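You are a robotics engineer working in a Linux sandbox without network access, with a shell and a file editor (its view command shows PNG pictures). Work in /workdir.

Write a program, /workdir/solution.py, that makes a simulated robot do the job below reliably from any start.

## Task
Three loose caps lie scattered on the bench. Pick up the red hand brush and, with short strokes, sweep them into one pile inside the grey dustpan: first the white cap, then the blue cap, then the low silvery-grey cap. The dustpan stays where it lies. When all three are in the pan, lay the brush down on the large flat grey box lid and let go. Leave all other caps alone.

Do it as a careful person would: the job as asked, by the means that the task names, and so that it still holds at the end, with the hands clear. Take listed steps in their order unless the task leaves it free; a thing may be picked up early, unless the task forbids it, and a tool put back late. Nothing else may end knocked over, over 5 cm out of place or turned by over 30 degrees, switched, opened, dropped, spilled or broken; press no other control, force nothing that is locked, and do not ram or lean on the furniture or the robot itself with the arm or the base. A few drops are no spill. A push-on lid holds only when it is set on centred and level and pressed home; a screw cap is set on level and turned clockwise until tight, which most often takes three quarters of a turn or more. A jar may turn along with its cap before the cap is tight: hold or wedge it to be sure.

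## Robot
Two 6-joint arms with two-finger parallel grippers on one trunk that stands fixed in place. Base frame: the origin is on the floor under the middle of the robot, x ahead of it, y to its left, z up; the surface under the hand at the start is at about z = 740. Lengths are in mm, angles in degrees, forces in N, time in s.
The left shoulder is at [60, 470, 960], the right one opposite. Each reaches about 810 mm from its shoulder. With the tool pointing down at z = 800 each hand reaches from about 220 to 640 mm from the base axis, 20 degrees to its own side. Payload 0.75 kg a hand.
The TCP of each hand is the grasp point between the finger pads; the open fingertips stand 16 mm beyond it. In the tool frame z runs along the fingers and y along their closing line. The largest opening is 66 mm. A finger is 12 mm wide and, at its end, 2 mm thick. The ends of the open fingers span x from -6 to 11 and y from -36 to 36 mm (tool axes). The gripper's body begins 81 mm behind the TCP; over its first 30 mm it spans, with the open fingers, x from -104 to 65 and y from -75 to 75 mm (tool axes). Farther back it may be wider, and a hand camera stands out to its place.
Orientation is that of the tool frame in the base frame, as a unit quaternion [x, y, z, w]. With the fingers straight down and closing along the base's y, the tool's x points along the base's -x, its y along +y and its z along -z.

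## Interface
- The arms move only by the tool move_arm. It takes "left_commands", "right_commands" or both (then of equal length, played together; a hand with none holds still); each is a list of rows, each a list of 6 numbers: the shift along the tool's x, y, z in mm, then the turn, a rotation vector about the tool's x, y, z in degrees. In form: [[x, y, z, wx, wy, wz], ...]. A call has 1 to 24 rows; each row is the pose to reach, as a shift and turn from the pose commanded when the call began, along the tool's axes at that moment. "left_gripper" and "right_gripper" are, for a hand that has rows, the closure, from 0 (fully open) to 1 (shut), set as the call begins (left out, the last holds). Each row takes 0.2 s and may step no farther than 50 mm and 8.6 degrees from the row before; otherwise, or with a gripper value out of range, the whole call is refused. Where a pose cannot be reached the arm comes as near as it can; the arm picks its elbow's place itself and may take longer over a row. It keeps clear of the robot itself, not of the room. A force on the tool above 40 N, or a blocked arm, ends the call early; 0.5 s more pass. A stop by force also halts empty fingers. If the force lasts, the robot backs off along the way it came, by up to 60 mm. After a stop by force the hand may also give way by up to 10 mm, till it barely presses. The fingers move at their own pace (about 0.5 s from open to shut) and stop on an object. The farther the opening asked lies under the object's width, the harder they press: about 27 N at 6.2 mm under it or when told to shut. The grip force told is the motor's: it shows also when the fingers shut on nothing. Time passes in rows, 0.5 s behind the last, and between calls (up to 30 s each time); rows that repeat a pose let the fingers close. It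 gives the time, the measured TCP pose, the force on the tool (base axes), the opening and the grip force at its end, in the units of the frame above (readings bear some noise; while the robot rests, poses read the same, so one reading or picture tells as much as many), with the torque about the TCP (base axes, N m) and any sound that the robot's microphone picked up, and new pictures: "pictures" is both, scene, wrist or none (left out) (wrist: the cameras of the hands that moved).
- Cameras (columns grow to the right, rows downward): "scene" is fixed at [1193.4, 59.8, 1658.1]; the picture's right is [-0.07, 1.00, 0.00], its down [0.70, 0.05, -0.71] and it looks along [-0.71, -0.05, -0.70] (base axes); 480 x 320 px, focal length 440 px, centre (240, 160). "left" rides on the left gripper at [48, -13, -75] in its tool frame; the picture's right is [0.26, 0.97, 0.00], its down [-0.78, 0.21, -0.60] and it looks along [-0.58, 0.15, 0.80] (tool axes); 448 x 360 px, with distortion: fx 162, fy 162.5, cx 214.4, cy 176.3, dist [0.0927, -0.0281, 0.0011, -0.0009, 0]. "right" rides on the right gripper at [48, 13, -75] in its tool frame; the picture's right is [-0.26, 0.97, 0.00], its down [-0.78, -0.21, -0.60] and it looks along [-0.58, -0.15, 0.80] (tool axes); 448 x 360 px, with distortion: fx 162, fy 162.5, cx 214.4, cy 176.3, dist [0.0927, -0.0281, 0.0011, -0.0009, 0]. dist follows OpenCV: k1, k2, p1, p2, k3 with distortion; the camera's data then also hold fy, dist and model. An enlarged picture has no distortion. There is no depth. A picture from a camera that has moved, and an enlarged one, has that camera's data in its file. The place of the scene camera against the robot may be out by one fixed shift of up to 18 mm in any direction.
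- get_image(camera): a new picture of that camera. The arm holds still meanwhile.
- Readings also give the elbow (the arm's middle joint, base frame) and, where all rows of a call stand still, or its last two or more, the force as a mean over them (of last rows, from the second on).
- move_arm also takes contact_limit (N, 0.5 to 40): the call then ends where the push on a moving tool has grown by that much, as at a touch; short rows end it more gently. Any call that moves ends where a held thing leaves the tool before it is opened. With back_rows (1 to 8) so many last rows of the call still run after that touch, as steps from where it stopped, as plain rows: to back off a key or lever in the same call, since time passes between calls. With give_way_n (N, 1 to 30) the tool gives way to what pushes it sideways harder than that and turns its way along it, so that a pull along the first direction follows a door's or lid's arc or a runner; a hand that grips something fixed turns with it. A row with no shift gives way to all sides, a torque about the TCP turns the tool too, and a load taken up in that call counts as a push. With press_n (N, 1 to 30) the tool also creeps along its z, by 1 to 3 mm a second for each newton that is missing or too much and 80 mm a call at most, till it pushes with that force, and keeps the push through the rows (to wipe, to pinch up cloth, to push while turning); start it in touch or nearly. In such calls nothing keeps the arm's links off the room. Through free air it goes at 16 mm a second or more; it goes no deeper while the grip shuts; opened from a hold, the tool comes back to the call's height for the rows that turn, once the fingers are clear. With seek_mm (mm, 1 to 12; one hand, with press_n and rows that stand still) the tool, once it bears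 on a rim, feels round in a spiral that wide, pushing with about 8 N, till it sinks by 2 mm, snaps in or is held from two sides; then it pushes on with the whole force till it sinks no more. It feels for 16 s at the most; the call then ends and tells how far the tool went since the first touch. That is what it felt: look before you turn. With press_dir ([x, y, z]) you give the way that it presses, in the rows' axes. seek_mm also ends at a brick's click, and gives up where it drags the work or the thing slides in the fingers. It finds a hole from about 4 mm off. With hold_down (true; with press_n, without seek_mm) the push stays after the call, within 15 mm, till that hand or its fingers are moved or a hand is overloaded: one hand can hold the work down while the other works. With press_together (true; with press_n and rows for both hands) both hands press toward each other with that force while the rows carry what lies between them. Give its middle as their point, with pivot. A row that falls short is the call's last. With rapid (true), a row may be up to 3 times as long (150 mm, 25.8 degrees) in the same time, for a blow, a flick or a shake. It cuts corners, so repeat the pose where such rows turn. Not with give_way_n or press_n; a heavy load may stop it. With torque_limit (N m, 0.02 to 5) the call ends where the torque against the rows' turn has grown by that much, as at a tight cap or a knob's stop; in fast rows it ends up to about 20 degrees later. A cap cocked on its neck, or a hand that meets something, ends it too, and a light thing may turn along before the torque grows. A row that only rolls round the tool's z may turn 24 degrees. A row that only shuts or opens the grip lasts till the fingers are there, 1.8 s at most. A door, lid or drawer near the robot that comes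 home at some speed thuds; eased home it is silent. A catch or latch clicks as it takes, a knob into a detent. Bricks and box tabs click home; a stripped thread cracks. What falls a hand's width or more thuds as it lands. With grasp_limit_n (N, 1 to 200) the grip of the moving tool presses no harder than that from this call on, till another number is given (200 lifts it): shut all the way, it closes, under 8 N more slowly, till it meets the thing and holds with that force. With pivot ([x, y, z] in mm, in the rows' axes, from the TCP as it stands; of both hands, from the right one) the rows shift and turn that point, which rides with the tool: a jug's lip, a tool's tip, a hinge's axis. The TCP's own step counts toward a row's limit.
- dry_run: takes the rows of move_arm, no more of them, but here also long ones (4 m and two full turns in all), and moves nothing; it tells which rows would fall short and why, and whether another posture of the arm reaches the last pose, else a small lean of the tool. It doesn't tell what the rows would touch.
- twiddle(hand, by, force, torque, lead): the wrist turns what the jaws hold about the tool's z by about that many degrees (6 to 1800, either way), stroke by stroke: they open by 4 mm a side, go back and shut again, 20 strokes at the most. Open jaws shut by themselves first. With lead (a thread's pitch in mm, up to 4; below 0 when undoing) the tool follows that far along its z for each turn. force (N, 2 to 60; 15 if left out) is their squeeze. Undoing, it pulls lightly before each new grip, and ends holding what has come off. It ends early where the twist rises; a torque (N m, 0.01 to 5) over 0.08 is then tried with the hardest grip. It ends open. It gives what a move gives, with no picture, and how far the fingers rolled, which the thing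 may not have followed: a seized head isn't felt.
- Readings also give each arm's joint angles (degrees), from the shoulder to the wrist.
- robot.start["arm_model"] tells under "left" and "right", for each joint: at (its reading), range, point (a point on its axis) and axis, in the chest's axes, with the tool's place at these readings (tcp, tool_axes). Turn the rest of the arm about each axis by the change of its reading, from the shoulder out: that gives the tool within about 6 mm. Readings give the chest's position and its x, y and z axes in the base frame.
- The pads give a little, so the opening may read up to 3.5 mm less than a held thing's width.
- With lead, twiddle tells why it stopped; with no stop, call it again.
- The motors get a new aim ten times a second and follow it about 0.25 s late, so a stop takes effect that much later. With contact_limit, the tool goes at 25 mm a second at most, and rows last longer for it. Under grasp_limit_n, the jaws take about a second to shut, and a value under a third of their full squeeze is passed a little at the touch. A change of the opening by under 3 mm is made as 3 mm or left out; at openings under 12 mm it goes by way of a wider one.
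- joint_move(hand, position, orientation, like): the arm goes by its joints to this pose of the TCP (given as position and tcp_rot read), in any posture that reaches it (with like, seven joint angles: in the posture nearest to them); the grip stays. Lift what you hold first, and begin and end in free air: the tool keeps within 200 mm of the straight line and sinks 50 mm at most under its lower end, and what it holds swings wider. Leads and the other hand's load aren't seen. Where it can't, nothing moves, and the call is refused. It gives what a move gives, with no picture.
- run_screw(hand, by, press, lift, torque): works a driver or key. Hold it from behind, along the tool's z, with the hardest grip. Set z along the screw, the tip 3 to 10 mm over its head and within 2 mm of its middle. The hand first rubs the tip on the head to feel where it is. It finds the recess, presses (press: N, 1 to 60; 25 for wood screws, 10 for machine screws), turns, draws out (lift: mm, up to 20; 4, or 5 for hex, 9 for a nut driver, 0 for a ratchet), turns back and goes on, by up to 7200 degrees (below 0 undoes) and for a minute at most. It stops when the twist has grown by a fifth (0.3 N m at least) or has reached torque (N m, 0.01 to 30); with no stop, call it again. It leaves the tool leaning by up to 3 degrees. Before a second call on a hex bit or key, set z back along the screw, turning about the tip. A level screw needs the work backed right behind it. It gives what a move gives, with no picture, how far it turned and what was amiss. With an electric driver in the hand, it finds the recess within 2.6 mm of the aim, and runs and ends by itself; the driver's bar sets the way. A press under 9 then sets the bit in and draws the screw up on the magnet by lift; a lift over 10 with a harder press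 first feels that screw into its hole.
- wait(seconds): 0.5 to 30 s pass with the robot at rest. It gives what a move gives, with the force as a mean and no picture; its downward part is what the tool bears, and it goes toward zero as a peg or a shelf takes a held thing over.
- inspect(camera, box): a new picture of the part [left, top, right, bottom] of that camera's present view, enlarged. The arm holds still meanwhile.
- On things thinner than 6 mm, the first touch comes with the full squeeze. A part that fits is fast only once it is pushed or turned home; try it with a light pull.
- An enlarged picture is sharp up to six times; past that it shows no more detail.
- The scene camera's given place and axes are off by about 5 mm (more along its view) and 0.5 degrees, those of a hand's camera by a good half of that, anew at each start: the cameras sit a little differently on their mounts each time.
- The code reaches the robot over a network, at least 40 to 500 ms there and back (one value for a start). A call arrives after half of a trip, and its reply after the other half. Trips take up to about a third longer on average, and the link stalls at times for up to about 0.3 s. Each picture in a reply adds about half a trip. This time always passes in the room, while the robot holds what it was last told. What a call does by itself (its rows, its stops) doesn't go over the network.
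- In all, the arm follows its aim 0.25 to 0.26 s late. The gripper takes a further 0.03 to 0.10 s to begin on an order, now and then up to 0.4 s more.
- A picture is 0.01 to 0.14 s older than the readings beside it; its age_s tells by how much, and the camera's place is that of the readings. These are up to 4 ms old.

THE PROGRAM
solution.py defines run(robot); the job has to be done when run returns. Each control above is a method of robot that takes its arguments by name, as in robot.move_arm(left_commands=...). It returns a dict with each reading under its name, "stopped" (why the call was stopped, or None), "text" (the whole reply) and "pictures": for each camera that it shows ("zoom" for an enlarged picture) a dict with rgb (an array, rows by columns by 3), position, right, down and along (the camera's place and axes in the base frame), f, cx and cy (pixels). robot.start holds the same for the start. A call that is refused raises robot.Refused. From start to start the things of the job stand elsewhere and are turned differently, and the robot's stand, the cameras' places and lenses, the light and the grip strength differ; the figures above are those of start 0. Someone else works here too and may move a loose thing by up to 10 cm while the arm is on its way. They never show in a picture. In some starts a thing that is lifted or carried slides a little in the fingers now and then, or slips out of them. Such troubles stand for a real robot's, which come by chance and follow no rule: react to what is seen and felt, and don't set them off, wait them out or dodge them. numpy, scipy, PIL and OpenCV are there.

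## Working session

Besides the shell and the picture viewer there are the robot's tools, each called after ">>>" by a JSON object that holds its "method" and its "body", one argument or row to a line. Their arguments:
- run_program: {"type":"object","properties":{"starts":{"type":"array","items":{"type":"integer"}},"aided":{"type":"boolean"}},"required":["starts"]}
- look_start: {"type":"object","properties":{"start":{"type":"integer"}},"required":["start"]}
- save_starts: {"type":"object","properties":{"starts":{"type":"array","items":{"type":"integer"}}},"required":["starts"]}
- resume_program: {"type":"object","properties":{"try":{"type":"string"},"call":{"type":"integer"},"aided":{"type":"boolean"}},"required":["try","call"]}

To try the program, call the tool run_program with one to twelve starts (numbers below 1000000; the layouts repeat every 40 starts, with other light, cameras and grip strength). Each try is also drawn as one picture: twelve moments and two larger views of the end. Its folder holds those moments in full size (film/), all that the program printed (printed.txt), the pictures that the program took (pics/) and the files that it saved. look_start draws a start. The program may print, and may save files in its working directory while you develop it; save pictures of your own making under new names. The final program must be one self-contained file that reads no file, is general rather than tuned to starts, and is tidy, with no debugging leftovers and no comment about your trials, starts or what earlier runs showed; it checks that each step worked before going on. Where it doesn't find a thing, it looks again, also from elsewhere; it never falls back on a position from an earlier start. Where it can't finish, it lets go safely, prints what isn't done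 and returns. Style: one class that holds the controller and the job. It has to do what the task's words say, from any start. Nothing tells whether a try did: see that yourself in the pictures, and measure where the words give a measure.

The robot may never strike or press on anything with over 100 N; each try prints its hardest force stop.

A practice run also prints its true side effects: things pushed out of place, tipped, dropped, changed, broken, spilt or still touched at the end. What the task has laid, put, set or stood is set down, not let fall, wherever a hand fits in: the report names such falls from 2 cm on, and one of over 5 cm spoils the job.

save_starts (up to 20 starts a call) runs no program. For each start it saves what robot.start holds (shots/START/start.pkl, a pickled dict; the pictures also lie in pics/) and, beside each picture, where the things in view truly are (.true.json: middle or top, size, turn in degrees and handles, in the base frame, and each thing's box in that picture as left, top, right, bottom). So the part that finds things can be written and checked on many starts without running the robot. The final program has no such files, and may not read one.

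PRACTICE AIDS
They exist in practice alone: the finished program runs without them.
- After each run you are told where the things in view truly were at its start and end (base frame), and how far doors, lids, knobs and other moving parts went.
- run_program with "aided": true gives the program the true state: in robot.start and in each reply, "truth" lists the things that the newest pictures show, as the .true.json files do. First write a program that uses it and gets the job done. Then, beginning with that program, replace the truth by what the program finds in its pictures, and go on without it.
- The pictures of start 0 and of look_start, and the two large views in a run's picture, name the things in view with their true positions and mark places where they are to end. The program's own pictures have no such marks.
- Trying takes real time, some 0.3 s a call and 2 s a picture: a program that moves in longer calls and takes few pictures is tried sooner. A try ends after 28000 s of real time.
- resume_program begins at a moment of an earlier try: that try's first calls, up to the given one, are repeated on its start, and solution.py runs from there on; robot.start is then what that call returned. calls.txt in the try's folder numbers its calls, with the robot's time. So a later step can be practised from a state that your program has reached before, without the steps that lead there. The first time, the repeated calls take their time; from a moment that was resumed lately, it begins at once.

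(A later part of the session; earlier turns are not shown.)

```bash
cd /workdir; cat src/c_see.py src/d_look.py
```

```text
    # ---------------------------------------------------------------- the map

    def known(self, name):
        return name in self.found

    def pose_of(self, name):
        return place(self.state[SLOT[name]])

    def spot_of(self, name):
        return self.state[SLOT[name]][:3].copy()

    def reset(self, name, value, spread):
        """Set an entry of the state anew, independent of all that was learnt."""
        slot = SLOT[name]
        self.state[slot] = value
        self.cov[slot, :], self.cov[:, slot] = 0, 0
        self.cov[slot, slot] = np.diag(np.square(spread))

    def loosen(self, name, spread):
        self.cov[SLOT[name], SLOT[name]] += np.diag(np.square(spread))

    def guess(self, name, value):
        """Put a thing on the map at a rough place."""
        height, tilt = (3, 1.5 * DEG) if name == "brush" else (0.5, 0)
        self.reset(name, value, [60, 60, height, 0 if name in CAPS else 0.3, tilt, 0])

    def view_of(self, hand):
        """The newest picture of a hand's camera, prepared for measuring."""
        picture = self.reply["pictures"][hand]
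        colour = np.log(cv2.GaussianBlur(picture["rgb"].astype(np.float32), (0, 0), 0.7) + 15)
        red = np.clip((colour[..., 0] - colour[..., 1:].max(-1) - 0.1) / 0.6, 0, 1)
        joints = inverse(hand, self.reading(hand))
        camera = frame(picture["position"], np.column_stack([picture[k] for k in ("right", "down", "along")]))
        lens = Record(focal=np.array([picture["f"], picture.get("fy", picture["f"])]),
                      centre=np.array([picture["cx"], picture["cy"]]) - 0.5, dist=picture.get("dist", np.zeros(5)),
                      mount=np.linalg.inv(forward(hand, joints)) @ camera,
                      free={held: free_mask(hand, held, red.shape, picture["cx"]) for held in (False, True)})
        self.lens[hand] = lens
        return Record(hand=hand, lens=lens, joints=joints + FLEX * gravity(hand, joints), colour=colour, red=red,
                      grey=colour.mean(-1), free=lens.free[self.holder == hand])

    @staticmethod
    def camera(view, state):
        """Where the camera truly was, by this state."""
        joints = view.joints + state[SLOT[view.hand]] + state[SLOT["wobble"]]
        return forward(view.hand, joints) @ view.lens.mount @ place(state[SLOT[view.hand + " camera"]])

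    def plan_view(self, view, image, points):
        """A picture's values at a grid of points, and where they are in free view."""
        pixels = project(view.lens, self.camera(view, self.state), points)
        return sample(image, pixels), sample(view.free, pixels)

    def solve(self, view, name, points, pixels, normals, sigma, start):
        """Fit the state so that a thing's points lie on these pixels, along the normals.

        Returns the state, its covariance, the misses in pixels and how surprising the fit is.
        """
        def misses(state):
            seen = project(view.lens, self.camera(view, state), apply(place(state[SLOT[name]]), points))
            return ((seen - pixels) * normals).sum(-1)

        active = [i for key in (view.hand, view.hand + " camera", "wobble", name)
                  for i in range(SLOT[key].start, SLOT[key].stop) if self.cov[i, i] > 0]
        state, slope = start, np.zeros((len(points), len(start)))
        for step in range(6):
            miss = misses(state)
            if step % 3 == 0:
                for i in active:
                    slope[:, i] = (misses(state + 1e-4 * (np.arange(len(state)) == i)) - miss) / 1e-4
            noise = sigma ** 2 * (1 + (miss / (3.0 if step < 2 else 1.0)) ** 2 * (name not in CAPS))
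            spread = slope @ self.cov @ slope.T
            total = spread + np.diag(noise)
            pull = np.linalg.solve(total, slope @ (state - self.state) - miss)
            state = self.state + self.cov @ slope.T @ pull
        shared = slope @ self.cov
        return state, self.cov - shared.T @ np.linalg.solve(total, shared), misses(state), pull @ spread @ pull

    def accept(self, name, state, cov):
        self.state, self.cov = state, (cov + cov.T) / 2
        self.reset("wobble", 0, WOBBLE_SPREAD)
        self.found.add(name)

    # ---------------------------------------------------------------- things with straight edges

    def match(self, view, name, value, span, turns, most):
        """The best places of a thing's outline within span of value, as states with their scores."""
        step, pose = 4.0, place(value)
        eye = self.camera(view, self.state)[:3, 3]
        near = len(turns) < 30
        outlines = []
        for turn in turns:
            pose = place(value + [0, 0, 0, turn, 0, 0])
            points, _, dark = edge_samples(name, local(pose, eye if near else value[:3] + [0, 0, 600]))
            if name == "pan" and not near:
                points, dark = points[points[:, 0] <= PAN_LIP], dark[points[:, 0] <= PAN_LIP]
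            outlines.append((apply(pose, points), dark @ pose[:3, :3].T))
        level = outlines[0][0][:, 2].mean()
        if near:
            outlines = [(eye + (p - eye) * (level - eye[2]) / (p[:, 2:] - eye[2]), d) for p, d in outlines]
        every = np.concatenate([p[:, :2] for p, _ in outlines])
        low, count = every.min(0) - span, (2 * np.asarray(span) / step).astype(int) + 1
        image, free = self.plan_view(view, view.red if name == "brush" else view.grey,
                                     grid(low, every.max(0) + span + 3 * step, step, level))
        gx, gy = np.gradient(cv2.GaussianBlur(image, (0, 0), 1.0))
        scale = free / (np.hypot(gx, gy) + (0.008 if name == "lid" else 0.025))
        gx, gy, toll = gx * scale, gy * scale, np.float32(0.3) * free
        scores = np.zeros((len(turns), *count), np.float32)
        for score, (points, dark) in zip(scores, outlines):
            fields = {}
            for (i, j), (dx, dy) in zip(np.rint((points[:, :2] - span - low) / step).astype(int), dark[:, :2].tolist()):
                if (dx, dy) not in fields:
                    fields[dx, dy] = -(gx * dx + gy * dy) / max(np.hypot(dx, dy), 0.1) - toll
                score += fields[dx, dy][i:i + count[0], j:j + count[1]]
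        shifts = (np.moveaxis(np.indices(count), 0, -1) * step - span)
        if near:
            scores -= 1.5 * np.log1p((norm(shifts) / 10) ** 2 + (np.array(turns)[:, None, None] / (4 * DEG)) ** 2)
        best = scores.max(0)
        return [(value + [*shifts[i, j], 0, turns[scores[:, i, j].argmax()], 0, 0], best[i, j])
                for i, j in peaks(best, -np.inf, 5, most)]

    def snap(self, view, name, state, span):
        """For each visible edge point of a thing, the nearby edge in the picture."""
        camera, pose = self.camera(view, state), place(state[SLOT[name]])
        points, along, dark = edge_samples(name, local(pose, camera[:3, 3]))
        pixels, ahead, aside = (project(view.lens, camera, apply(pose, points + by)) for by in (0, along, dark))
        normals = (ahead - pixels)[:, ::-1] * [1, -1] / np.maximum(norm(ahead - pixels), 1e-9)[:, None]
        normals *= np.sign(((aside - pixels) * normals).sum(-1))[:, None]
        offsets = np.arange(-span - 1, span + 1.1, 0.25)
        profile = sample(view.red if name == "brush" else view.grey,
                         pixels[:, None] + offsets[:, None] * normals[:, None])
        drop, offsets = profile[:, :-8] - profile[:, 8:], offsets[4:-4]
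        best = (drop * np.exp(-0.5 * (offsets / span) ** 2)).argmax(1)
        visible = (sample(view.free, pixels[None])[0] > 0) & (norm(apply(pose, points) - camera[:3, 3]) < 800)
        least = {"brush": 0.2, "lid": 0.025}.get(name, 0.07)
        good = visible & (drop[np.arange(len(best)), best] > least) & (abs(offsets[best]) < span)
        return points[good], (pixels + offsets[best, None] * normals)[good], normals[good], visible.sum()

    def fit(self, view, name, value):
        """Pull a thing's outline from value onto the picture's edges; the map stays as it is."""
        state = self.state.copy()
        state[SLOT[name]] = value
        for span in (14, 7, 3, 2) if name == "brush" else (5, 3, 2):
            points, pixels, normals, visible = self.snap(view, name, state, span)
            if len(points) < 10:
                return Record(score=-np.inf, sure=False, visible=visible)
            state, cov, miss, surprise = self.solve(view, name, points, pixels, normals, 1.5, state)
        hits = int((abs(miss) < 1).sum())
        return Record(state=state, cov=cov, surprise=surprise, visible=visible, score=hits - 0.7 * (visible - hits),
                      sure=hits >= max(14, 0.55 * visible))

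    def try_anew(self, view, name, value):
        """Like fit, but as if the thing had never been seen."""
        kept = self.state.copy(), self.cov.copy()
        self.guess(name, value)
        result = self.fit(view, name, value)
        self.state, self.cov = kept
        return result

    def track(self, view, name):
        """Update a known thing from a view: True if seen, False if missing, None if out of view."""
        value = self.state[SLOT[name]].copy()
        expected = self.snap(view, name, self.state, 2)[3]
        if expected < 14:
            return None
        span, turns = (40, 2) if name == "bench" else (110, 7)
        (value, _), = self.match(view, name, value, (span, span), np.arange(-turns, turns + 1) * 3 * DEG, 1)
        result = self.fit(view, name, value)
        if name != "bench" and (not result.sure or result.surprise > 25):
            result = self.try_anew(view, name, value)
            result.sure &= result.score > 18
        if not result.sure or result.surprise > 25:
            return False if expected > 25 else None
        self.accept(name, result.state, result.cov)
        return True

    def search(self, views, name, middle, span, turns, z=BENCH, pitch=0.0, roll=0.0):
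        """Look for a thing anywhere in a region of these views and put it on the map."""
        rough = [(score, view, value) for view in views
                 for value, score in self.match(view, name, np.array([*middle, z, 0, pitch, roll]), span, turns, 2)]
        results = []
        for _, view, value in sorted(rough, key=lambda found: -found[0])[:4]:
            starts = [value]
            if name == "pan":
                starts.append(value + [*(PAN_LIP * way(value[3])), np.pi, 0, 0])
            for start in starts:
                (start, _), = self.match(view, name, start, (24, 24), np.arange(-2, 3) * 2 * DEG, 1)
                results.append((self.try_anew(view, name, start), view))
        best, first = max(results, key=lambda found: found[0].score)
        if not best.sure or best.score < 15:
            return False
        self.accept(name, best.state, best.cov)
        for view in views:
            if view is not first:
                self.track(view, name)
        return True

    def search_brush(self, views, middle, span, z=BENCH):
        """Search for the brush in each way that it can rest, and keep the one that all views bear out best."""
        before, outcomes = (self.state, self.cov), []
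        for height, pitch, roll in RESTS:
            self.state, self.cov = (part.copy() for part in before)
            if self.search(views, "brush", middle, span, ALL_ROUND, z + height, pitch, roll):
                support = [self.brush_support(view) for view in views]
                outcomes.append((sum(support) + 5 * (roll == 0), self.state, self.cov))
        self.dbg = [(round(o[0]), round(o[1][SLOT["brush"]][5] / DEG)) for o in outcomes]
        _, self.state, self.cov = max(outcomes, key=lambda outcome: outcome[0], default=(0, *before))
        return bool(outcomes)

    def brush_support(self, view):
        """How well a view agrees with the map's brush: in its outline, and in where the yellow bristles are."""
        points, _, _, visible = self.snap(view, "brush", self.state, 2)
        brush, support = self.pose_of("brush"), 1.7 * len(points) - 0.7 * visible
        eye = local(brush, self.camera(view, self.state)[:3, 3])
        if visible > 20 and eye[2] < abs(eye[1]):
            colour, free = self.plan_view(view, view.colour, apply(brush, grid((10, -8), (110, 9), 4, 22)))
            yellow = colour[..., 1] - colour[..., 2] - np.median(view.colour[:110, :, 1] - view.colour[:110, :, 2])
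            support += 15 * free.mean() * np.sign(np.median(yellow) - 0.13)
        return support

    # ---------------------------------------------------------------- caps

    def rings(self, view, low, high):
        """What looks like a cap in a region: its rim's middle, and how blue and how white it is."""
        def response(z):
            return ring_response(*self.plan_view(view, view.colour, grid(low, high, 2.0, z)), 2.0)

        foot = response(BENCH + 2)
        scores = {height: 0.6 * response(BENCH + height + 1) + 0.4 * foot for height in set(CAPS.values())}
        circle = np.array([way(a) for a in np.arange(0, 360, 15) * DEG])
        camera, found = self.camera(view, self.state), []
        eye = camera[:3, 3]
        for i, j in peaks(np.maximum(*scores.values()), 0.42, 18, 6):
            around = np.s_[max(i - 4, 0):i + 5, max(j - 4, 0):j + 5]
            rims, fits = {}, {}
            for height, score in scores.items():
                fits[height] = score[around].max()
                weight = np.maximum(score[around] - 0.8 * fits[height], 1e-9)
                cells = grid(low, high, 2.0, BENCH + height + 1)[around]
                rims[height] = (cells * weight[..., None]).sum((0, 1)) / weight.sum()
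            rim = rims[max(fits, key=fits.get)]
            colour, free = self.plan_view(view, view.colour, rim + np.array([12, 20, 25, 55])[:, None, None] * circle)
            if free[2].mean() < 0.8 or norm(rim - eye) > 700 or self.edge_room(rim) < 0:
                continue
            around = np.percentile(colour[3], 65, axis=0)
            tint = np.median(colour[:2], (0, 1)) - around
            if tint[2] - tint[0] > -0.2:
                pixels = {height: project(view.lens, camera, rims[height]) for height in rims}
                found.append(Record(view=view, spot=rim, rims=rims, pixels=pixels, score=max(fits.values()),
                                    blue=tint[2] - tint[0], light=np.percentile(colour[:3].mean(-1), 20) - around.mean()))
        return found

    def see_cap(self, name, ring):
        """Update a cap from a ring that was taken for it."""
        view, height = ring.view, CAPS[name] + 1
        rim = ring.rims[CAPS[name]]
        value = np.array([*rim[:2], BENCH, 0, 0, 0])
        if not self.known(name) or norm(rim[:2] - self.spot_of(name)[:2]) > 9:
            self.guess(name, value)
        start = self.state.copy()
        start[SLOT[name]] = value
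        pixel = ring.pixels[CAPS[name]]
        state, cov, _, _ = self.solve(view, name, np.array([(0, 0, height)] * 2), pixel, np.eye(2), 1.2, start)
        self.accept(name, state, cov)

    def track_caps(self, view, middle, span):
        """Update the caps that a view shows round a place, and give their names."""
        rings = self.rings(view, middle[:2] - span, middle[:2] + span)

        def merit(name, ring):
            if ring is None:
                return 0.0
            if (ring.blue > 0.35) != (name == "blue"):
                return -np.inf
            spread = 8 + min(12, np.sqrt(self.cov[SLOT[name], SLOT[name]][0, 0]))
            looks = {"white": 8 * min(0, ring.light - 0.05), "grey": -4 * max(0, ring.light - 0.1), "blue": 2}[name]
            return 16 * (ring.score - 0.36) + looks - np.log1p((norm((ring.spot - self.spot_of(name))[:2]) / spread) ** 2)

        best = max(permutations(rings + [None] * len(CAPS), len(CAPS)), key=lambda pick: sum(map(merit, CAPS, pick)))
        seen = [(name, ring) for name, ring in zip(CAPS, best) if ring]
        for name, ring in seen:
            self.see_cap(name, ring)
        return [name for name, _ in seen]

    def search_caps(self, views):
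        """Find the caps anywhere in these views and tell them apart by their colour."""
        groups = []
        rings = [ring for view in views for ring in self.rings(view, np.array([150, -350]), np.array([820, 560]))]
        for ring in sorted(rings, key=lambda ring: -ring.score):
            near = [group for group in groups if norm((group[0].spot - ring.spot)[:2]) < 32]
            if near:
                near[0].append(ring)
            elif ring.score > 0.52:
                groups.append([ring])
        groups.sort(key=lambda group: -sum(ring.score - 0.4 for ring in group))
        blue = [group for group in groups if group[0].blue > 0.35]
        pale = [group for group in groups if group[0].blue <= 0.35][:2]
        pale.sort(key=lambda group: -min(ring.light for ring in group))
        if not blue or len(pale) < 2:
            return False
        white, grey = (min(ring.light for ring in group) for group in pale)
        if white < grey + 0.08:
            return False
        for name, group in zip(CAPS, (pale[0], blue[0], pale[1])):
            for ring in group:
                self.see_cap(name, ring)
        return True

    # ---------------------------------------------------------------- looking

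    def survey(self):
        """Find everything, from more and more places till all is found."""
        rounds = [
            [((380, 330, 1120), 0, 12, (340, -300, 1120), 0, -5), ((500, 330, 1090), 0, 25, (440, -330, 1100), 0, 15),
             ((470, 110, 1040), 0, 20, (380, -380, 1080), 70, 5), ((340, 170, 1090), 0, -5, (380, -330, 1080), -40, 0),
             ((400, 260, 1060), -75, 12, (330, -540, 1100), -20, 0)],
            [((420, 420, 1090), 60, 10, (400, -200, 1050), 40, 10), ((380, 150, 1050), -30, 5, (330, -420, 1150), 0, 0),
             ((560, 300, 1050), -60, 20, (520, -380, 1050), 50, 20), ((330, 450, 1150), 0, 0, (420, -540, 1100), 0, 20)]]
        views = []
        for stations in rounds:
            for station in stations:
                targets = {hand: tool(at, heading * DEG, tilt * DEG)
                           for hand, (at, heading, tilt) in zip(SIDE, (station[:3], station[3:]))}
                self.move({hand: self.flight(hand, target) for hand, target in targets.items()}, pictures=True)
                views += [self.view_of(hand) for hand in SIDE]
            left, right = views[0::2], views[1::2]
            if not self.known("pan"):
                self.search(left[-5:], "pan", (520, 300), (300, 320), ALL_ROUND)
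            if not self.known("bench"):
                self.search(left, "bench", (210, 500), (80, 220), np.arange(-3, 4) * 2 * DEG)
            if not self.known("lid"):
                self.search(right, "lid", (560, -300), (220, 300), np.arange(0, 180, 3) * DEG)
                for view, name in product(views, ("lid", "bench")):
                    if self.known(name) and (view.hand == "left") == (name == "lid"):
                        self.track(view, name)
            if not self.known("brush"):
                self.search_brush(right, (360, -280), (240, 340))
            if self.known("bench") and not self.known("white"):
                self.search_caps(views)
            missing = [name for name in (*EDGES, *CAPS) if not self.known(name)]
            if not missing:
                return
        raise RuntimeError("not found: " + ", ".join(missing))

    def viewpoint(self, hand, wanted, welcome, tried):
        """A pose from which the hand's camera sees the wanted points, and if it can the welcome ones."""
        holding, lens, land = self.holder == hand, self.lens[hand], self.terrain(CAPS)
        if holding:
            tilts, heights, aims = (40, 26), (0, 60), ((-0.62, -0.66), (-0.85, -0.58), (-0.5, -0.5), (-0.9, -0.8))
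        else:
            tilts, heights, aims = (0, 18, 36), (110, 190), ((0.1, -0.55), (0.5, -0.5), (-0.2, -0.7), (0.05, -0.3))
        points, middle = np.vstack([wanted, welcome]), wanted.mean(0)
        now, options = inverse(hand, self.pose(hand)), []
        for heading, tilt, height in product(np.arange(0, 360, 15) * DEG, tilts, heights):
            upright = tool(shoulder(hand) * [1, 1, 0] + [250, 0, 0], heading, tilt * DEG)
            upright = raised(upright, self.aloft(hand, upright)[2, 3] + height)
            for x, y in aims:
                camera = upright @ lens.mount
                ray = camera[:3, :3] @ [x * SIDE[hand], y, 1]
                pose = shifted(upright, middle - camera[:3, 3] - ray * (middle[2] - camera[2, 3]) / ray[2])
                if not reachable(hand, pose, self.grip if holding else None):
                    continue
                camera = pose @ lens.mount
                eye = camera[:3, 3]
                seen = sample(lens.free[holding], project(lens, camera, points)[None])[0] > 0
                sight = points + (eye - points) * (np.linspace(3, 50, 30)[:, None, None] / (eye[2] - points[:, 2:]))
                seen &= (land.height[cells_at(sight)] < sight[..., 2] - BENCH).all(0)
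                score = 10 * seen[:len(wanted)].mean() + 2.5 * seen[len(wanted):].sum() / max(len(welcome), 1)
                score -= 0.8 * abs(inverse(hand, pose) - now).max() + norm(eye - middle) / 250
                options.append((score - sum(4 * np.exp(-(norm(eye - other) / 110) ** 2) for other in tried), pose))
        return max(options, key=lambda option: option[0])[1] if options else None

    def look(self, hand, wanted, welcome=np.zeros((0, 3)), tried=None):
        """Take a picture of some points, and update the pan, the lid and the bench from it."""
        pose = self.viewpoint(hand, wanted, welcome, tried or [])
        if pose is None:
            return None
        self.fly(hand, pose, pictures=True)
        view = self.view_of(hand)
        if tried is not None:
            tried.append((pose @ view.lens.mount)[:3, 3])
        self.loosen(hand, WOBBLE_SPREAD / 2)
        self.loosen("pan", [1.5, 1.5, 0, 0.3 * DEG, 0, 0])
        view.seen = {name: self.track(view, name) for name in ("pan", "bench", "lid")}
        self.pan_age = {True: 0, None: self.pan_age + 1, False: np.inf}[view.seen["pan"]]
        self.note_slide(view)
        return view

    def note_slide(self, view):
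        """The last row in which the held brush shows between the fingers falls as it slides in them."""
        if self.holder == view.hand == "left":
            middle = int(view.lens.centre[0])
            red = (view.red[150:260, middle - 40:middle + 5] > 0.25).sum(1, keepdims=True) >= 4
            unbroken = cv2.morphologyEx(np.uint8(red), cv2.MORPH_CLOSE, np.ones((17, 1)))
            self.tip_rows.append(150 + np.argmin(np.append(unbroken, 0)))
            self.slide = (np.median(self.tip_rows[:3]) - np.mean(self.tip_rows[-2:])) / 2

    def lip_points(self):
        return apply(self.pose_of("pan"), list(product((0, PAN_LIP), np.linspace(-118, 118, 7), [8])))

    def find_pan(self, hand):
        views, tried = [], []
        for _ in range(4):
            view = self.look(hand, self.lip_points(), tried=tried)
            if view is None:
                break
            views.append(view)
            if view.seen["pan"]:
                return
        if not views or not self.search(views, "pan", self.spot_of("pan")[:2], (160, 160), ALL_ROUND):
            raise RuntimeError("the dustpan isn't to be seen")
        self.pan_age = 0

    def find_cap(self, name):
        """Look at a cap: where it should be, then round that place, then all over the bench."""
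        last, tried = self.spot_of(name), []
        spots = [last, last] + [last + 100 * way(a * DEG) for a in range(0, 360, 72)]
        spots += sorted(grid((270, -150), (760, 560), 160, BENCH).reshape(-1, 3), key=lambda spot: norm(spot - last))
        ring = np.array([r * way(a * DEG) + [0, 0, z] for r, z in ((29, 10), (48, 26)) for a in range(0, 360, 45)])
        for spot in spots:
            near = norm(spot - self.spot_of("pan")) < 260
            view = self.look("left", spot + ring, self.lip_points()[:None if near else 0], tried)
            if view is not None and name in self.track_caps(view, spot, 170):
                return
        raise RuntimeError(f"the {name} cap isn't to be seen")

    def brush_points(self):
        return apply(self.pose_of("brush"), list(product(np.linspace(-160, 160, 9), (-30, 30), [HANDLE_HEIGHT])))

    def over_lid(self, points):
        return (abs(local(self.pose_of("lid"), points)[..., :2]) < LID_HALF).all(-1)

    def find_brush(self):
        """Look at the brush from two places or more, with the nearer hand, and find out how it lies."""
        last, views, tried = self.spot_of("brush"), [], []
        points, z = self.brush_points(), BENCH + LID_HEIGHT * self.over_lid(apply(self.pose_of("brush"), BRUSH_MIDDLE))
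        for shift in [np.zeros(3)] * 3 + [170 * way(a * DEG) for a in range(0, 360, 60)]:
            view = self.look("left" if (last + shift)[1] > -30 else "right", points + shift, tried=tried)
            views += [view] if view is not None else []
            if len(views) > 1 and self.search_brush(views[-3:], (last + shift)[:2], (170, 170), z):
                return
        self.found.discard("brush")
        self.survey()

    def check_brush(self, hand):
        """Whether the hand sees the brush, its butt too, from close by where the map has it; the map is refined."""
        before, tried = self.spot_of("brush"), []
        self.loosen("brush", [4, 4, 1, 1 * DEG, 0, 0])
        for _ in range(3):
            view = self.look(hand, self.brush_points(), tried=tried)
            if view is None or not self.track(view, "brush") or norm(self.spot_of("brush") - before) > 25:
                return False
            if (self.snap(view, "brush", self.state, 2)[0][:, 0] < -128).sum() > 2:
                break
        return True
```

```bash
cd /workdir; cat src/e_plan.py src/f_job.py
```

```text
    # ---------------------------------------------------------------- planning

    def terrain(self, without=()):
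        """The heights of the things on the bench, cell by cell, and the room round them at each level."""
        height = np.zeros(CELLS, np.uint8)

        def paint(image, pose, x0, x1, y0, y1, value):
            corners = apply(pose, [(x0, y0, 0), (x1, y0, 0), (x1, y1, 0), (x0, y1, 0)])[:, :2]
            cv2.fillConvexPoly(image, np.rint((corners - CORNER)[:, ::-1] / CELL * 16).astype(np.int32), value, shift=4)

        pan, caps = self.pose_of("pan"), np.zeros(CELLS, np.uint8)
        paint(height, self.pose_of("lid"), -LID_HALF[0], LID_HALF[0], -LID_HALF[1], LID_HALF[1], int(LID_HEIGHT))
        for depth, side in product(range(0, 170, 7), (1, -1)):
            paint(height, pan, depth, PAN_DEPTH, 119.5 * side, 121.5 * side, int(8 + 0.27 * depth))
        paint(height, pan, PAN_DEPTH - 3, PAN_DEPTH, -PAN_HALF, PAN_HALF, 51)
        paint(height, pan, PAN_DEPTH, PAN_LENGTH, -12, 12, 64)
        for name in CAPS.keys() - set(without):
            middle = np.rint((self.spot_of(name)[:2] - CORNER)[::-1] / CELL).astype(int).tolist()
            for image in [height] + [caps] * (name in self.swept):
                cv2.circle(image, middle, int(CAP_RADIUS / CELL), 26 if image is height else 1, -1)

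        def room(blocked):
            return CELL * (np.minimum(cv2.distanceTransform(np.uint8(~blocked), cv2.DIST_L2, 5).ravel(), 400) - 0.5)

        floor = np.zeros(CELLS, np.uint8)
        paint(floor, pan, 0, PAN_DEPTH, -PAN_HALF, PAN_HALF, 1)
        return Record(height=height.ravel(), room=np.array([room(height > level) for level in LEVELS]),
                      outside=room((height > 0) | (floor > 0)), inside=room((height > 0) & (caps == 0)))

    def edge_room(self, points):
        """How far points lie within the bench's edges."""
        at = local(self.pose_of("bench"), points)
        return np.minimum(np.minimum(at[..., 0], BENCH_DEPTH - at[..., 0]), -at[..., 1])

    def brush_room(self, land, spots, direction, height):
        """For each hold and each place of the cap: how much room the brush has; negative out of reach."""
        grip, cells = handle_grip(), cells_at(spots)
        body = body_points(grip, 22)
        x, y = spots[:, :2].T.astype(np.float32)
        far = self.spot_of("bench")[0] + BENCH_DEPTH + 20
        rooms = []
        for hold in HOLDS:
            brush = brush_at_cap(direction, hold, height)
            points, pose = apply(brush, body[:, :3]), brush @ grip
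            levels, high = level_at(points[:, 2]), points[:, 2] > BENCH + 25
            room = np.minimum(x + np.float32((points[:, 0] - body[:, 3])[high].min() - PLATFORM_X),
                              np.float32(far - points[:, 0].max()) - x)
            for level, offset, radius in zip(levels.tolist(), cell_offsets(points).tolist(), body[:, 3].tolist()):
                if level < len(LEVELS) - 1:
                    np.minimum(room, land.room[level].take(cells + offset, mode="clip") - radius, out=room)
            (wx, wy, wz), (zx, zy, zz) = wrist("left", pose).tolist(), pose[:3, 2].tolist()
            radius = np.maximum(np.hypot(x + wx, y + wy), 1)
            ex, ey = (x + wx) / radius, (y + wy) / radius
            slant = np.minimum(np.hypot(radius, wz) / 604, 1)
            droop = np.arccos(slant) - np.arctan2(wz, radius)
            bend = -(ex * zx + ey * zy) * np.sin(droop) - zz * np.cos(droop)
            room = np.minimum(room, 2 * np.minimum(float(np.sqrt(REACH ** 2 - wz ** 2)) - radius,
                                                   x + float(platform_gap(pose[:3, 3] - 55 * pose[:3, 2]))))
            room = np.minimum(room, 100 * (MOST_LOAD - shoulder_load("left", pose, grip, x, y)))
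            easy = (bend > 0.22) & (radius > LEAST_RADIUS + 5) & (ex * float(brush[0, 0]) + ey * float(brush[1, 0]) > -0.85)
            rooms.append(np.where(easy, room, -1))
        return np.array(rooms)

    def cap_room(self, land, spots, turn):
        """How much room a cap has at these places when it moves at this angle to the way into the pan."""
        deep = local(self.pose_of("pan"), spots)[..., 0] > PAN_LIP + 20
        room = np.where(deep | (abs(turn) < 50 * DEG), land.inside[cells_at(spots)], land.outside[cells_at(spots)])
        room = np.minimum(room - CAP_RADIUS, self.edge_room(spots) - 8)
        for name in self.swept:
            room = np.where(norm(spots - self.spot_of(name)) < 2 * CAP_RADIUS - 14, -1, room)
        return room

    @staticmethod
    def price(brush_room, cap_room, start, end, turn):
        """The price of strokes from start to end (in the pan's frame), for each hold."""
        _, along, pitch, roll = HOLDS.T[..., None]
        length = norm(end - start)
        mouth = (abs(end[:, 1]) < PAN_HALF) & (end[:, 0] < PAN_DEPTH) & (abs(turn) < 50 * DEG)
        mounts = mouth & (start[:, 0] < OVER_LIP) & (end[:, 0] > -38)
        mounting = np.where(end[:, 0] < -12, np.inf, 1 + (start[:, 0] < -55) + 6 * turn ** 2)
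        awkward = 0.9 * roll ** 2 + 0.15 * (along < 50) + 0.35 * (along > 100) + 1.2 * (pitch - 3 * DEG)
        return (np.float32(awkward) + crowding(brush_room) + np.float32(14 * roll ** 2 + 1.5 * (along < 50)) * mounts
                + np.float32(1 + length / 200 + 0.4 * (length / 140) ** 2 + crowding(cap_room) + np.where(mounts, mounting, 0)))

    def pile_price(self, spots):
        """The price of leaving the next cap at these places: low where it adds well to the pile."""
        depth, side, _ = np.moveaxis(local(self.pose_of("pan"), spots), -1, 0)
        inside = (depth > PAN_LIP + CAP_RADIUS) & (depth < PAN_DEPTH - CAP_RADIUS) & (abs(side) < PAN_HALF - CAP_RADIUS)
        if not self.swept:
            return np.where(inside, (depth - 145) ** 2 / 350 + side ** 2 / 700, np.inf)
        apart = np.array([np.maximum(0, norm(spots - self.spot_of(name)) - 2 * CAP_RADIUS) for name in self.swept])
        price = apart.min(0) ** 2 / 90 + apart.max(0) ** 2 / 300 + np.maximum(0, 90 - depth) ** 2 / 120
        if len(self.swept) == 1:
            price += np.maximum(0, 125 - depth) ** 2 / 900
        return np.where(inside, price, np.inf)

    def chart(self, name, land):
        """The price of the cheapest way to the pile from every place, on a 10 mm grid in the pan's frame."""
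        pan = self.pose_of("pan")
        nodes = grid((-950, -950), (951, 951), 10, 0)
        world = apply(pan, nodes) * [1, 1, 0] + [0, 0, BENCH]
        used = (self.cap_room(land, world, 0) > 0) & (world[..., 1] > -300) & (norm(world - shoulder("left")) < 960)
        rows, columns = np.nonzero(used)
        number = np.full(used.shape, len(rows))
        number[used] = np.arange(len(rows))
        nodes, spots, costs, targets = nodes[used], world[used], [], []
        steps = [(a, b) for a, b in product(range(-4, 5), repeat=2) if sorted((abs(a), abs(b))) in
                 ([0, 1], [1, 4], [1, 2], [1, 1])]
        for a, b in steps:
            turn, step = np.arctan2(b, a), 10 * np.array([a, b, 0])
            direction = self.state[SLOT["pan"]][3] + turn
            brush = np.pad(self.brush_room(land, spots, direction, CAPS[name]), ((0, 0), (0, 1)))
            cap = np.append(self.cap_room(land, spots, turn), 0)
            run = np.minimum(brush[:, :-1], self.brush_room(land, spots - RUN_UP * way(direction), direction, CAPS[name]))
            path = np.inf
            for count in range(1, int((LONGEST + 5) / norm(step)) + 1):
                target = number[np.clip(rows + count * a, 0, 190), np.clip(columns + count * b, 0, 190)]
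                run, path = np.minimum(run, brush[:, target]), np.minimum(path, cap[target])
                if count * norm(step) > 19:
                    costs.append(self.price(run, path, nodes, nodes + count * step, turn).min(0))
                    targets.append(target)
        costs, targets = np.array(costs), np.array(targets)
        values = np.full(used.shape, 1e3, np.float32)
        values[used] = np.minimum(self.pile_price(spots), 1e3)
        for _ in range(60):
            risky = values + 0.1 * np.minimum(cv2.dilate(values, np.ones((3, 3))) - values, 20)
            better = np.minimum(values[used], (costs + np.append(risky[used], np.inf)[targets]).min(0))
            if (values[used] - better).max() < 1e-3:
                break
            values[used] = better
        return Record(name=name, values=risky, pan=pan, things=self.landmarks(name))

    def landmarks(self, name):
        others = [self.spot_of(other) for other in (*CAPS, "lid") if other != name]
        return np.vstack([others, apply(self.pose_of("pan"), [(0, 120, 0), (0, -120, 0), (PAN_LENGTH, 0, 0)])])

    def next_stroke(self, name):
        """The best next stroke for a cap, or None if it is best left where it is."""
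        land, cap, pan = self.terrain([name]), self.spot_of(name), self.pose_of("pan")
        if not self.route or self.route.name != name or norm(self.route.things - self.landmarks(name)).max() > 10:
            self.route = self.chart(name, land)
        lengths = np.arange(0, LONGEST + 1, 5)
        start, options = np.repeat(local(pan, cap)[None], len(lengths), 0), []
        for turn in np.arange(-23, 25) * 7.5 * DEG:
            direction = self.state[SLOT["pan"]][3] + turn
            ends = cap + lengths[:, None] * way(direction)
            gap = (-CAP_RADIUS - start[0, 0]) / max(np.cos(turn), 0.1)
            flicks = abs(turn) < 50 * DEG and start[0, 0] < OVER_LIP and gap < LIP_GAP + 10 and abs(start[0, 1]) < PAN_HALF
            run_ups = np.array([max(RUN_UP, -FLICK_FROM - gap), RUN_UP]) if flicks else np.array([RUN_UP] * 2)
            room = self.brush_room(land, np.vstack([cap - run_ups[:, None] * way(direction), ends]), direction, CAPS[name])
            run = np.minimum.accumulate(room[:, 1:], 1)[:, 1:]
            path = self.cap_room(land, ends, turn)
            path = np.minimum.accumulate(np.where((lengths < 20) & (path > path[0] - 0.5), np.maximum(path, 12), path))
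            at = local(self.route.pan, ends)[:, 1::-1] / 10 + 95
            after = np.minimum(self.value_at(at), self.pile_price(ends))
            price = self.price(run, path, start, local(pan, ends), turn) + after + 1.5 * flicks * (room[:, :1] < 8)
            price[:, lengths < 15] = np.inf
            for h, k in zip(*np.unravel_index(np.argsort(price, None)[:4], price.shape)):
                options.append(Record(price=price[h, k], direction=direction, hold=HOLDS[h], length=lengths[k], gap=gap,
                                      run_up=run_ups[int(room[h, 0] < 8)], mounts=start[0, 0] < OVER_LIP
                                      and abs(turn) < 50 * DEG and gap < lengths[k] and self.in_pan(ends[k], OVER_LIP)))
        stay = self.pile_price(cap)
        for stroke in sorted(options, key=lambda option: option.price):
            if stroke.price >= min(stay - 0.5, 500):
                break
            if all(reachable("left", self.stroke_pose(name, stroke, at), handle_grip()) for at in (-stroke.run_up, stroke.length)):
                return stroke
        if np.isinf(stay):
            raise RuntimeError(f"the brush can't take the {name} cap to the pan's mouth")
        return None

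    def value_at(self, at):
        """The chart's price at these grid places; a dead end next door counts as dear, not as endless."""
        corners = np.floor(at).astype(int)[:, None] + np.array(list(product((0, 1), repeat=2)))
        values = self.route.values[corners[..., 1].clip(0, 190), corners[..., 0].clip(0, 190)]
        weights = np.prod(1 - abs(at[:, None] - corners), -1)
        return (np.minimum(values, values.min(1, keepdims=True) + 25) * weights).sum(1)

    def in_pan(self, spot, least):
        depth, side, _ = local(self.pose_of("pan"), spot)
        return bool(least < depth < PAN_DEPTH and abs(side) < PAN_HALF)

    def free_spot(self, grips, near):
        """A pose in which the brush stands clear on the bench and each hand can hold it by its grip."""
        land, options = self.terrain(), []
        spots = grid((260, -260), (700, 560), 20, BENCH).reshape(-1, 3)
        body = np.vstack([body_points(grip, 66) for grip in grips.values()])
        for heading in np.arange(0, 360, 15) * DEG:
            points = spots[:, None] + body[:, :3] @ rot_z(heading).T
            levels = level_at(points[0, :, 2])
            room = np.where(levels == 0, land.outside[cells_at(points)], land.room[levels, cells_at(points)])
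            room = (np.minimum(room, points[..., 0] - PLATFORM_X) - body[:, 3]).min(1)
            room = np.minimum(room, self.edge_room(points[:, levels == 0]).min(1) - 20)
            price = 2 * crowding(room - 10) + np.maximum(0, 70 - room) / 30
            price += norm(spots - near[:3, 3]) / 250 + abs(wrap(heading - np.arctan2(near[1, 0], near[0, 0]))) / 2
            options += [(p, frame(spot, rot_z(heading))) for p, spot in zip(price, spots) if np.isfinite(p)]
        for _, pose in sorted(options, key=lambda option: option[0]):
            if all(reachable(hand, shifted(pose @ held, 12 * way(a * DEG)), grip) for hand, grip in grips.items()
                   for held in (grip, eased(hand, grip)) for a in range(0, 360, 90)):
                return pose
        return None

    # ---------------------------------------------------------------- handling the brush

    def note_fall(self):
        """The brush is no longer in the hand; the map keeps only a rough idea of where it went."""
        self.note_brush(self.pose(self.holder) @ np.linalg.inv(self.grip), BENCH)
        self.found.discard("brush")

    def note_brush(self, pose, z):
        self.guess("brush", [*pose[:2, 3], z, np.arctan2(pose[1, 0], pose[0, 0]), 0, 0])
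        self.holder = None

    def take(self, hand, grip, width):
        """Pick the brush up by this grip, in which it is about this wide."""
        if self.opening(hand) < 60:
            self.set_grip(hand, 66)
        if not self.check_brush(hand):
            self.found.discard("brush")
            raise InterruptedError("the brush isn't where it was")
        brush = self.pose_of("brush")
        target = frame([*brush[:2, 3], BENCH if brush[2, 3] < BENCH + 9 else brush[2, 3]],
                       rot_z(self.state[SLOT["brush"]][3])) @ raised(eased(hand, grip), 3)
        self.found.discard("brush")
        self.fly(hand, target)
        self.move({hand: self.descent(hand, target)})
        self.set_grip(hand, 0)
        if hand == "left" and 15 < self.opening(hand) < 20.6:  # the handle lies behind the pads, where it can roll
            self.set_grip(hand, 40)
            self.move({hand: [raised(target, 7)]})
            self.set_grip(hand, 0)
        if abs(self.opening(hand) - width) > 7:
            self.set_grip(hand, 66)
            raise InterruptedError("the grip missed the brush")
        self.holder, self.grip, self.tip_rows, self.slide = hand, grip, [], 0.0
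        self.loosen(hand, 2 * WOBBLE_SPREAD)
        self.move({hand: self.flight(hand, target)}, pictures=True)
        self.note_slide(self.view_of(hand))

    def put(self, pose):
        """Stand the brush on its bristles in this pose, and let go."""
        hand, target = self.holder, raised(pose @ eased(self.holder, self.grip), np.clip(self.slide / 2, 0, 6) - 4)
        self.fly(hand, target)
        self.move({hand: self.descent(hand, target)}, touching=True)
        for _ in range(2):
            short = self.pose(hand)[2, 3] - target[2, 3]
            if short > 6:
                self.move({hand: [raised(target, -min(short, 12))]}, touching=True)
        self.note_brush(pose, pose[2, 3])
        self.set_grip(hand, self.opening(hand) + 8)
        self.set_grip(hand, 66)
        self.move({hand: self.flight(hand, target)})
        self.found.add("brush")

    def head_grips(self):
        """The grips on the brush's head by which the right hand can take it now, the plainest first."""
        options = sorted(product((0, 15, -15, 30, -30), (30, 48, 12), (0, 10, -10), (0, 180)),
                         key=lambda o: abs(o[0] - 5) / 15 + abs(o[1] - 30) / 12 + abs(o[2]) / 4 + o[3] / 900)
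        grips = [tool([along, 0, 52], turn * DEG, tilt * DEG, roll * DEG) for tilt, along, roll, turn in options]
        return grips

    def get_brush(self):
        """Bring the brush into the left hand, firmly seated."""
        if self.holder == "left" and self.slide > MOST_SLIDE:
            spot = self.free_spot({"left": self.grip}, self.pose("left") @ np.linalg.inv(self.grip))
            if spot is not None:
                self.put(spot)
        for _ in range(4):
            if self.holder == "left":
                return
            if not self.holder:
                self.stand_brush()
                if self.can_take("left", handle_grip()):
                    self.take("left", handle_grip(), 21)
                    continue
            self.pass_over("right")
        raise InterruptedError("the brush didn't come into the left hand")

    def can_take(self, hand, grip):
        brush = self.pose_of("brush")
        body = body_points(grip, 66)[-6:]
        points = apply(brush, body[:, :3])
        room = self.terrain().room[level_at(points[:, 2]), cells_at(points)] - body[:, 3]
        return room.min() > 0 and all(reachable(hand, shifted(brush @ grip, 5 * way(a * DEG)), grip) for a in range(0, 360, 90))

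    def stand_brush(self):
        """Make sure that the brush is on the map and stands on its bristles."""
        if not self.known("brush"):
            self.find_brush()
        if self.state[SLOT["brush"]][5]:
            raise RuntimeError("the brush lies on its side or back")

    def pass_over(self, hand):
        """With this hand, stand the brush where the other hand can take it."""
        brush = self.pose(hand) @ np.linalg.inv(self.grip) if self.holder else self.pose_of("brush")
        if hand == "right":
            grips = [self.grip] if self.holder else [g for g in self.head_grips() if self.can_take(hand, g)][:6]
            pairs = [{"right": grip, "left": handle_grip()} for grip in grips]
        else:
            pairs = [{"right": grip, "left": handle_grip()} for grip in self.head_grips() if self.lid_spot(grip) is not None][:6]
        for grips in pairs:
            spot = self.free_spot(grips, brush)
            if spot is not None:
                if not self.holder:
                    self.take(hand, grips[hand], 35 if hand == "right" else 21)
                self.put(spot)
                return
        raise RuntimeError("the hands can't pass the brush to each other")

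    def lid_spot(self, grip):
        """The pose nearest the lid's middle in which the right hand can stand the brush by this grip."""
        lid, options = self.pose_of("lid"), []
        for x, y, heading in product(range(-60, 61, 15), range(-45, 46, 15), np.arange(0, 360, 15) * DEG):
            pose = frame([x, y, LID_HEIGHT], rot_z(heading))
            margin = (LID_HALF - abs(apply(pose, [(-142, 0, 0), (-25, 0, 0), (142, 0, 0)])[:, :2])).min(1)
            if margin[1:].min() > 8:
                options.append((np.hypot(x, y) + 0.6 * max(0, 20 - margin[0]), lid @ pose))
        for _, pose in sorted(options, key=lambda option: option[0]):
            if all(reachable("right", shifted(pose @ grip, 8 * way(a * DEG)), grip) for a in range(0, 360, 90)):
                return pose
        return None

    def find_lid(self):
        views, tried = [], []
        for _ in range(3):
            corners = apply(self.pose_of("lid"), list(product(np.linspace(-159, 159, 4), (-119, 0, 119), [LID_HEIGHT + 3])))
            views.append(self.look("right", corners, tried=tried))
            if views[-1] is not None and views[-1].seen["lid"]:
                return
        self.found.discard("lid")
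        self.survey()

    def lay_brush(self):
        """One step toward having the brush on the lid; sets laid once it is seen there."""
        if self.holder == "left":
            self.pass_over("left")
        elif self.holder == "right":
            self.put(self.lid_spot(self.grip))
        else:
            if not self.known("brush") or local(self.pose_of("lid"), self.spot_of("brush"))[2] > 9:
                if self.brush_on_lid():
                    self.laid = True
                    return
            self.stand_brush()
            self.find_lid()
            middle, best = self.spot_of("lid"), None
            for rank, grip in enumerate([g for g in self.head_grips() if self.can_take("right", g)][:10]):
                spot = self.lid_spot(grip)
                price = np.inf if spot is None else 3 * rank + norm(spot[:2, 3] - middle[:2])
                if price < (best[0] if best else np.inf):
                    best = price, grip
            if best:
                self.take("right", best[1], 35)
            else:
                self.pass_over("left")

    def brush_on_lid(self):
        self.find_brush()
        self.find_lid()
        points = local(self.pose_of("lid"), apply(self.pose_of("brush"), [(-25, 0, 57), (125, 0, 57)]))
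        return bool((abs(points[:, :2]) < LID_HALF).all())

    # ---------------------------------------------------------------- sweeping

    def stroke_pose(self, name, stroke, at):
        """The tool's pose when a stroke has carried the cap this far."""
        cap = self.spot_of(name) * [1, 1, 0] + at * way(stroke.direction)
        brush = shifted(brush_at_cap(stroke.direction, stroke.hold, CAPS[name]), cap)
        floor = 3.0 * self.in_pan(apply(brush, (stroke.hold[1], 0, 0)), 10)
        return raised(tipped(brush @ handle_grip(), SINK), floor + np.clip(self.slide, 0, 8))

    def sweep_stroke(self, name, stroke):
        """One stroke. The lip catches a slow cap, so the cap is set before it and then flicked over."""
        flick = stroke.mounts and stroke.gap < LIP_GAP + 10
        length = stroke.length
        if stroke.mounts:
            slant = np.cos(stroke.direction - self.state[SLOT["pan"]][3])
            length = stroke.gap + FLICK_TO / slant if flick else stroke.gap - LIP_GAP
        start = self.stroke_pose(name, stroke, -stroke.run_up)
        steps = np.linspace(-stroke.run_up, length, int(np.ceil((length + stroke.run_up) / 22)) + 1)
        push = [self.stroke_pose(name, stroke, at) for at in steps]
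        back = self.stroke_pose(name, stroke, length - 10)
        expected = self.spot_of(name) + length * way(stroke.direction)
        self.fly("left", start)
        if flick:
            self.move({"left": self.descent("left", start)}, touching=True)
        self.guess(name, [*expected, 0, 0, 0])
        if flick:
            self.move({"left": push[-1:]}, touching=True, rapid=True)
        else:
            self.move({"left": self.descent("left", start) + push + [push[-1], raised(back, 4)]}, touching=True)

    def sweep_step(self, name):
        """Look at a cap and give it one stroke; it counts as swept once it is seen in the pile."""
        self.get_brush()
        self.find_cap(name)
        if self.pan_age > 5:
            self.find_pan("left")
            self.find_cap(name)
        if self.slide > MOST_SLIDE:
            self.get_brush()
        stroke = self.next_stroke(name)
        if stroke:
            self.sweep_stroke(name, stroke)
        else:
            self.swept.append(name)

    # ---------------------------------------------------------------- the job

    def persist(self, step, done, tries):
        """Repeat a step till done; a step that was interrupted is taken up from the state it left."""
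        mishaps = 0
        for _ in range(tries):
            try:
                step()
            except InterruptedError as mishap:
                print("trying again:", mishap)
                mishaps += 1
                if mishaps > 8:
                    break
            if done():
                return
        raise RuntimeError("too many tries")

    def withdraw(self):
        """Set down the brush if a hand still has it, and take both hands away."""
        if self.holder:
            spot = self.free_spot({self.holder: self.grip}, self.pose(self.holder) @ np.linalg.inv(self.grip))
            if spot is not None:
                self.put(spot)
        for hand in SIDE:
            self.rest(hand)

    def work(self):
        try:
            self.persist(self.survey, lambda: len(self.found) >= len(EDGES) + len(CAPS), 2)
            for name in CAPS:
                self.persist(lambda: self.sweep_step(name), lambda: name in self.swept, 45)
            self.persist(self.lay_brush, lambda: self.laid, 14)
        except (RuntimeError, self.robot.Refused) as trouble:
            undone = [f"the {name} cap isn't in the pan" for name in CAPS if name not in self.swept]
            print(f"stopping: {trouble}; not done:", ", ".join(undone + ["the brush isn't on the lid"]))
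        try:
            self.withdraw()
        except (InterruptedError, self.robot.Refused) as trouble:
            print("the hands couldn't withdraw:", trouble)


def run(robot):
    Sweeper(robot).work()
```

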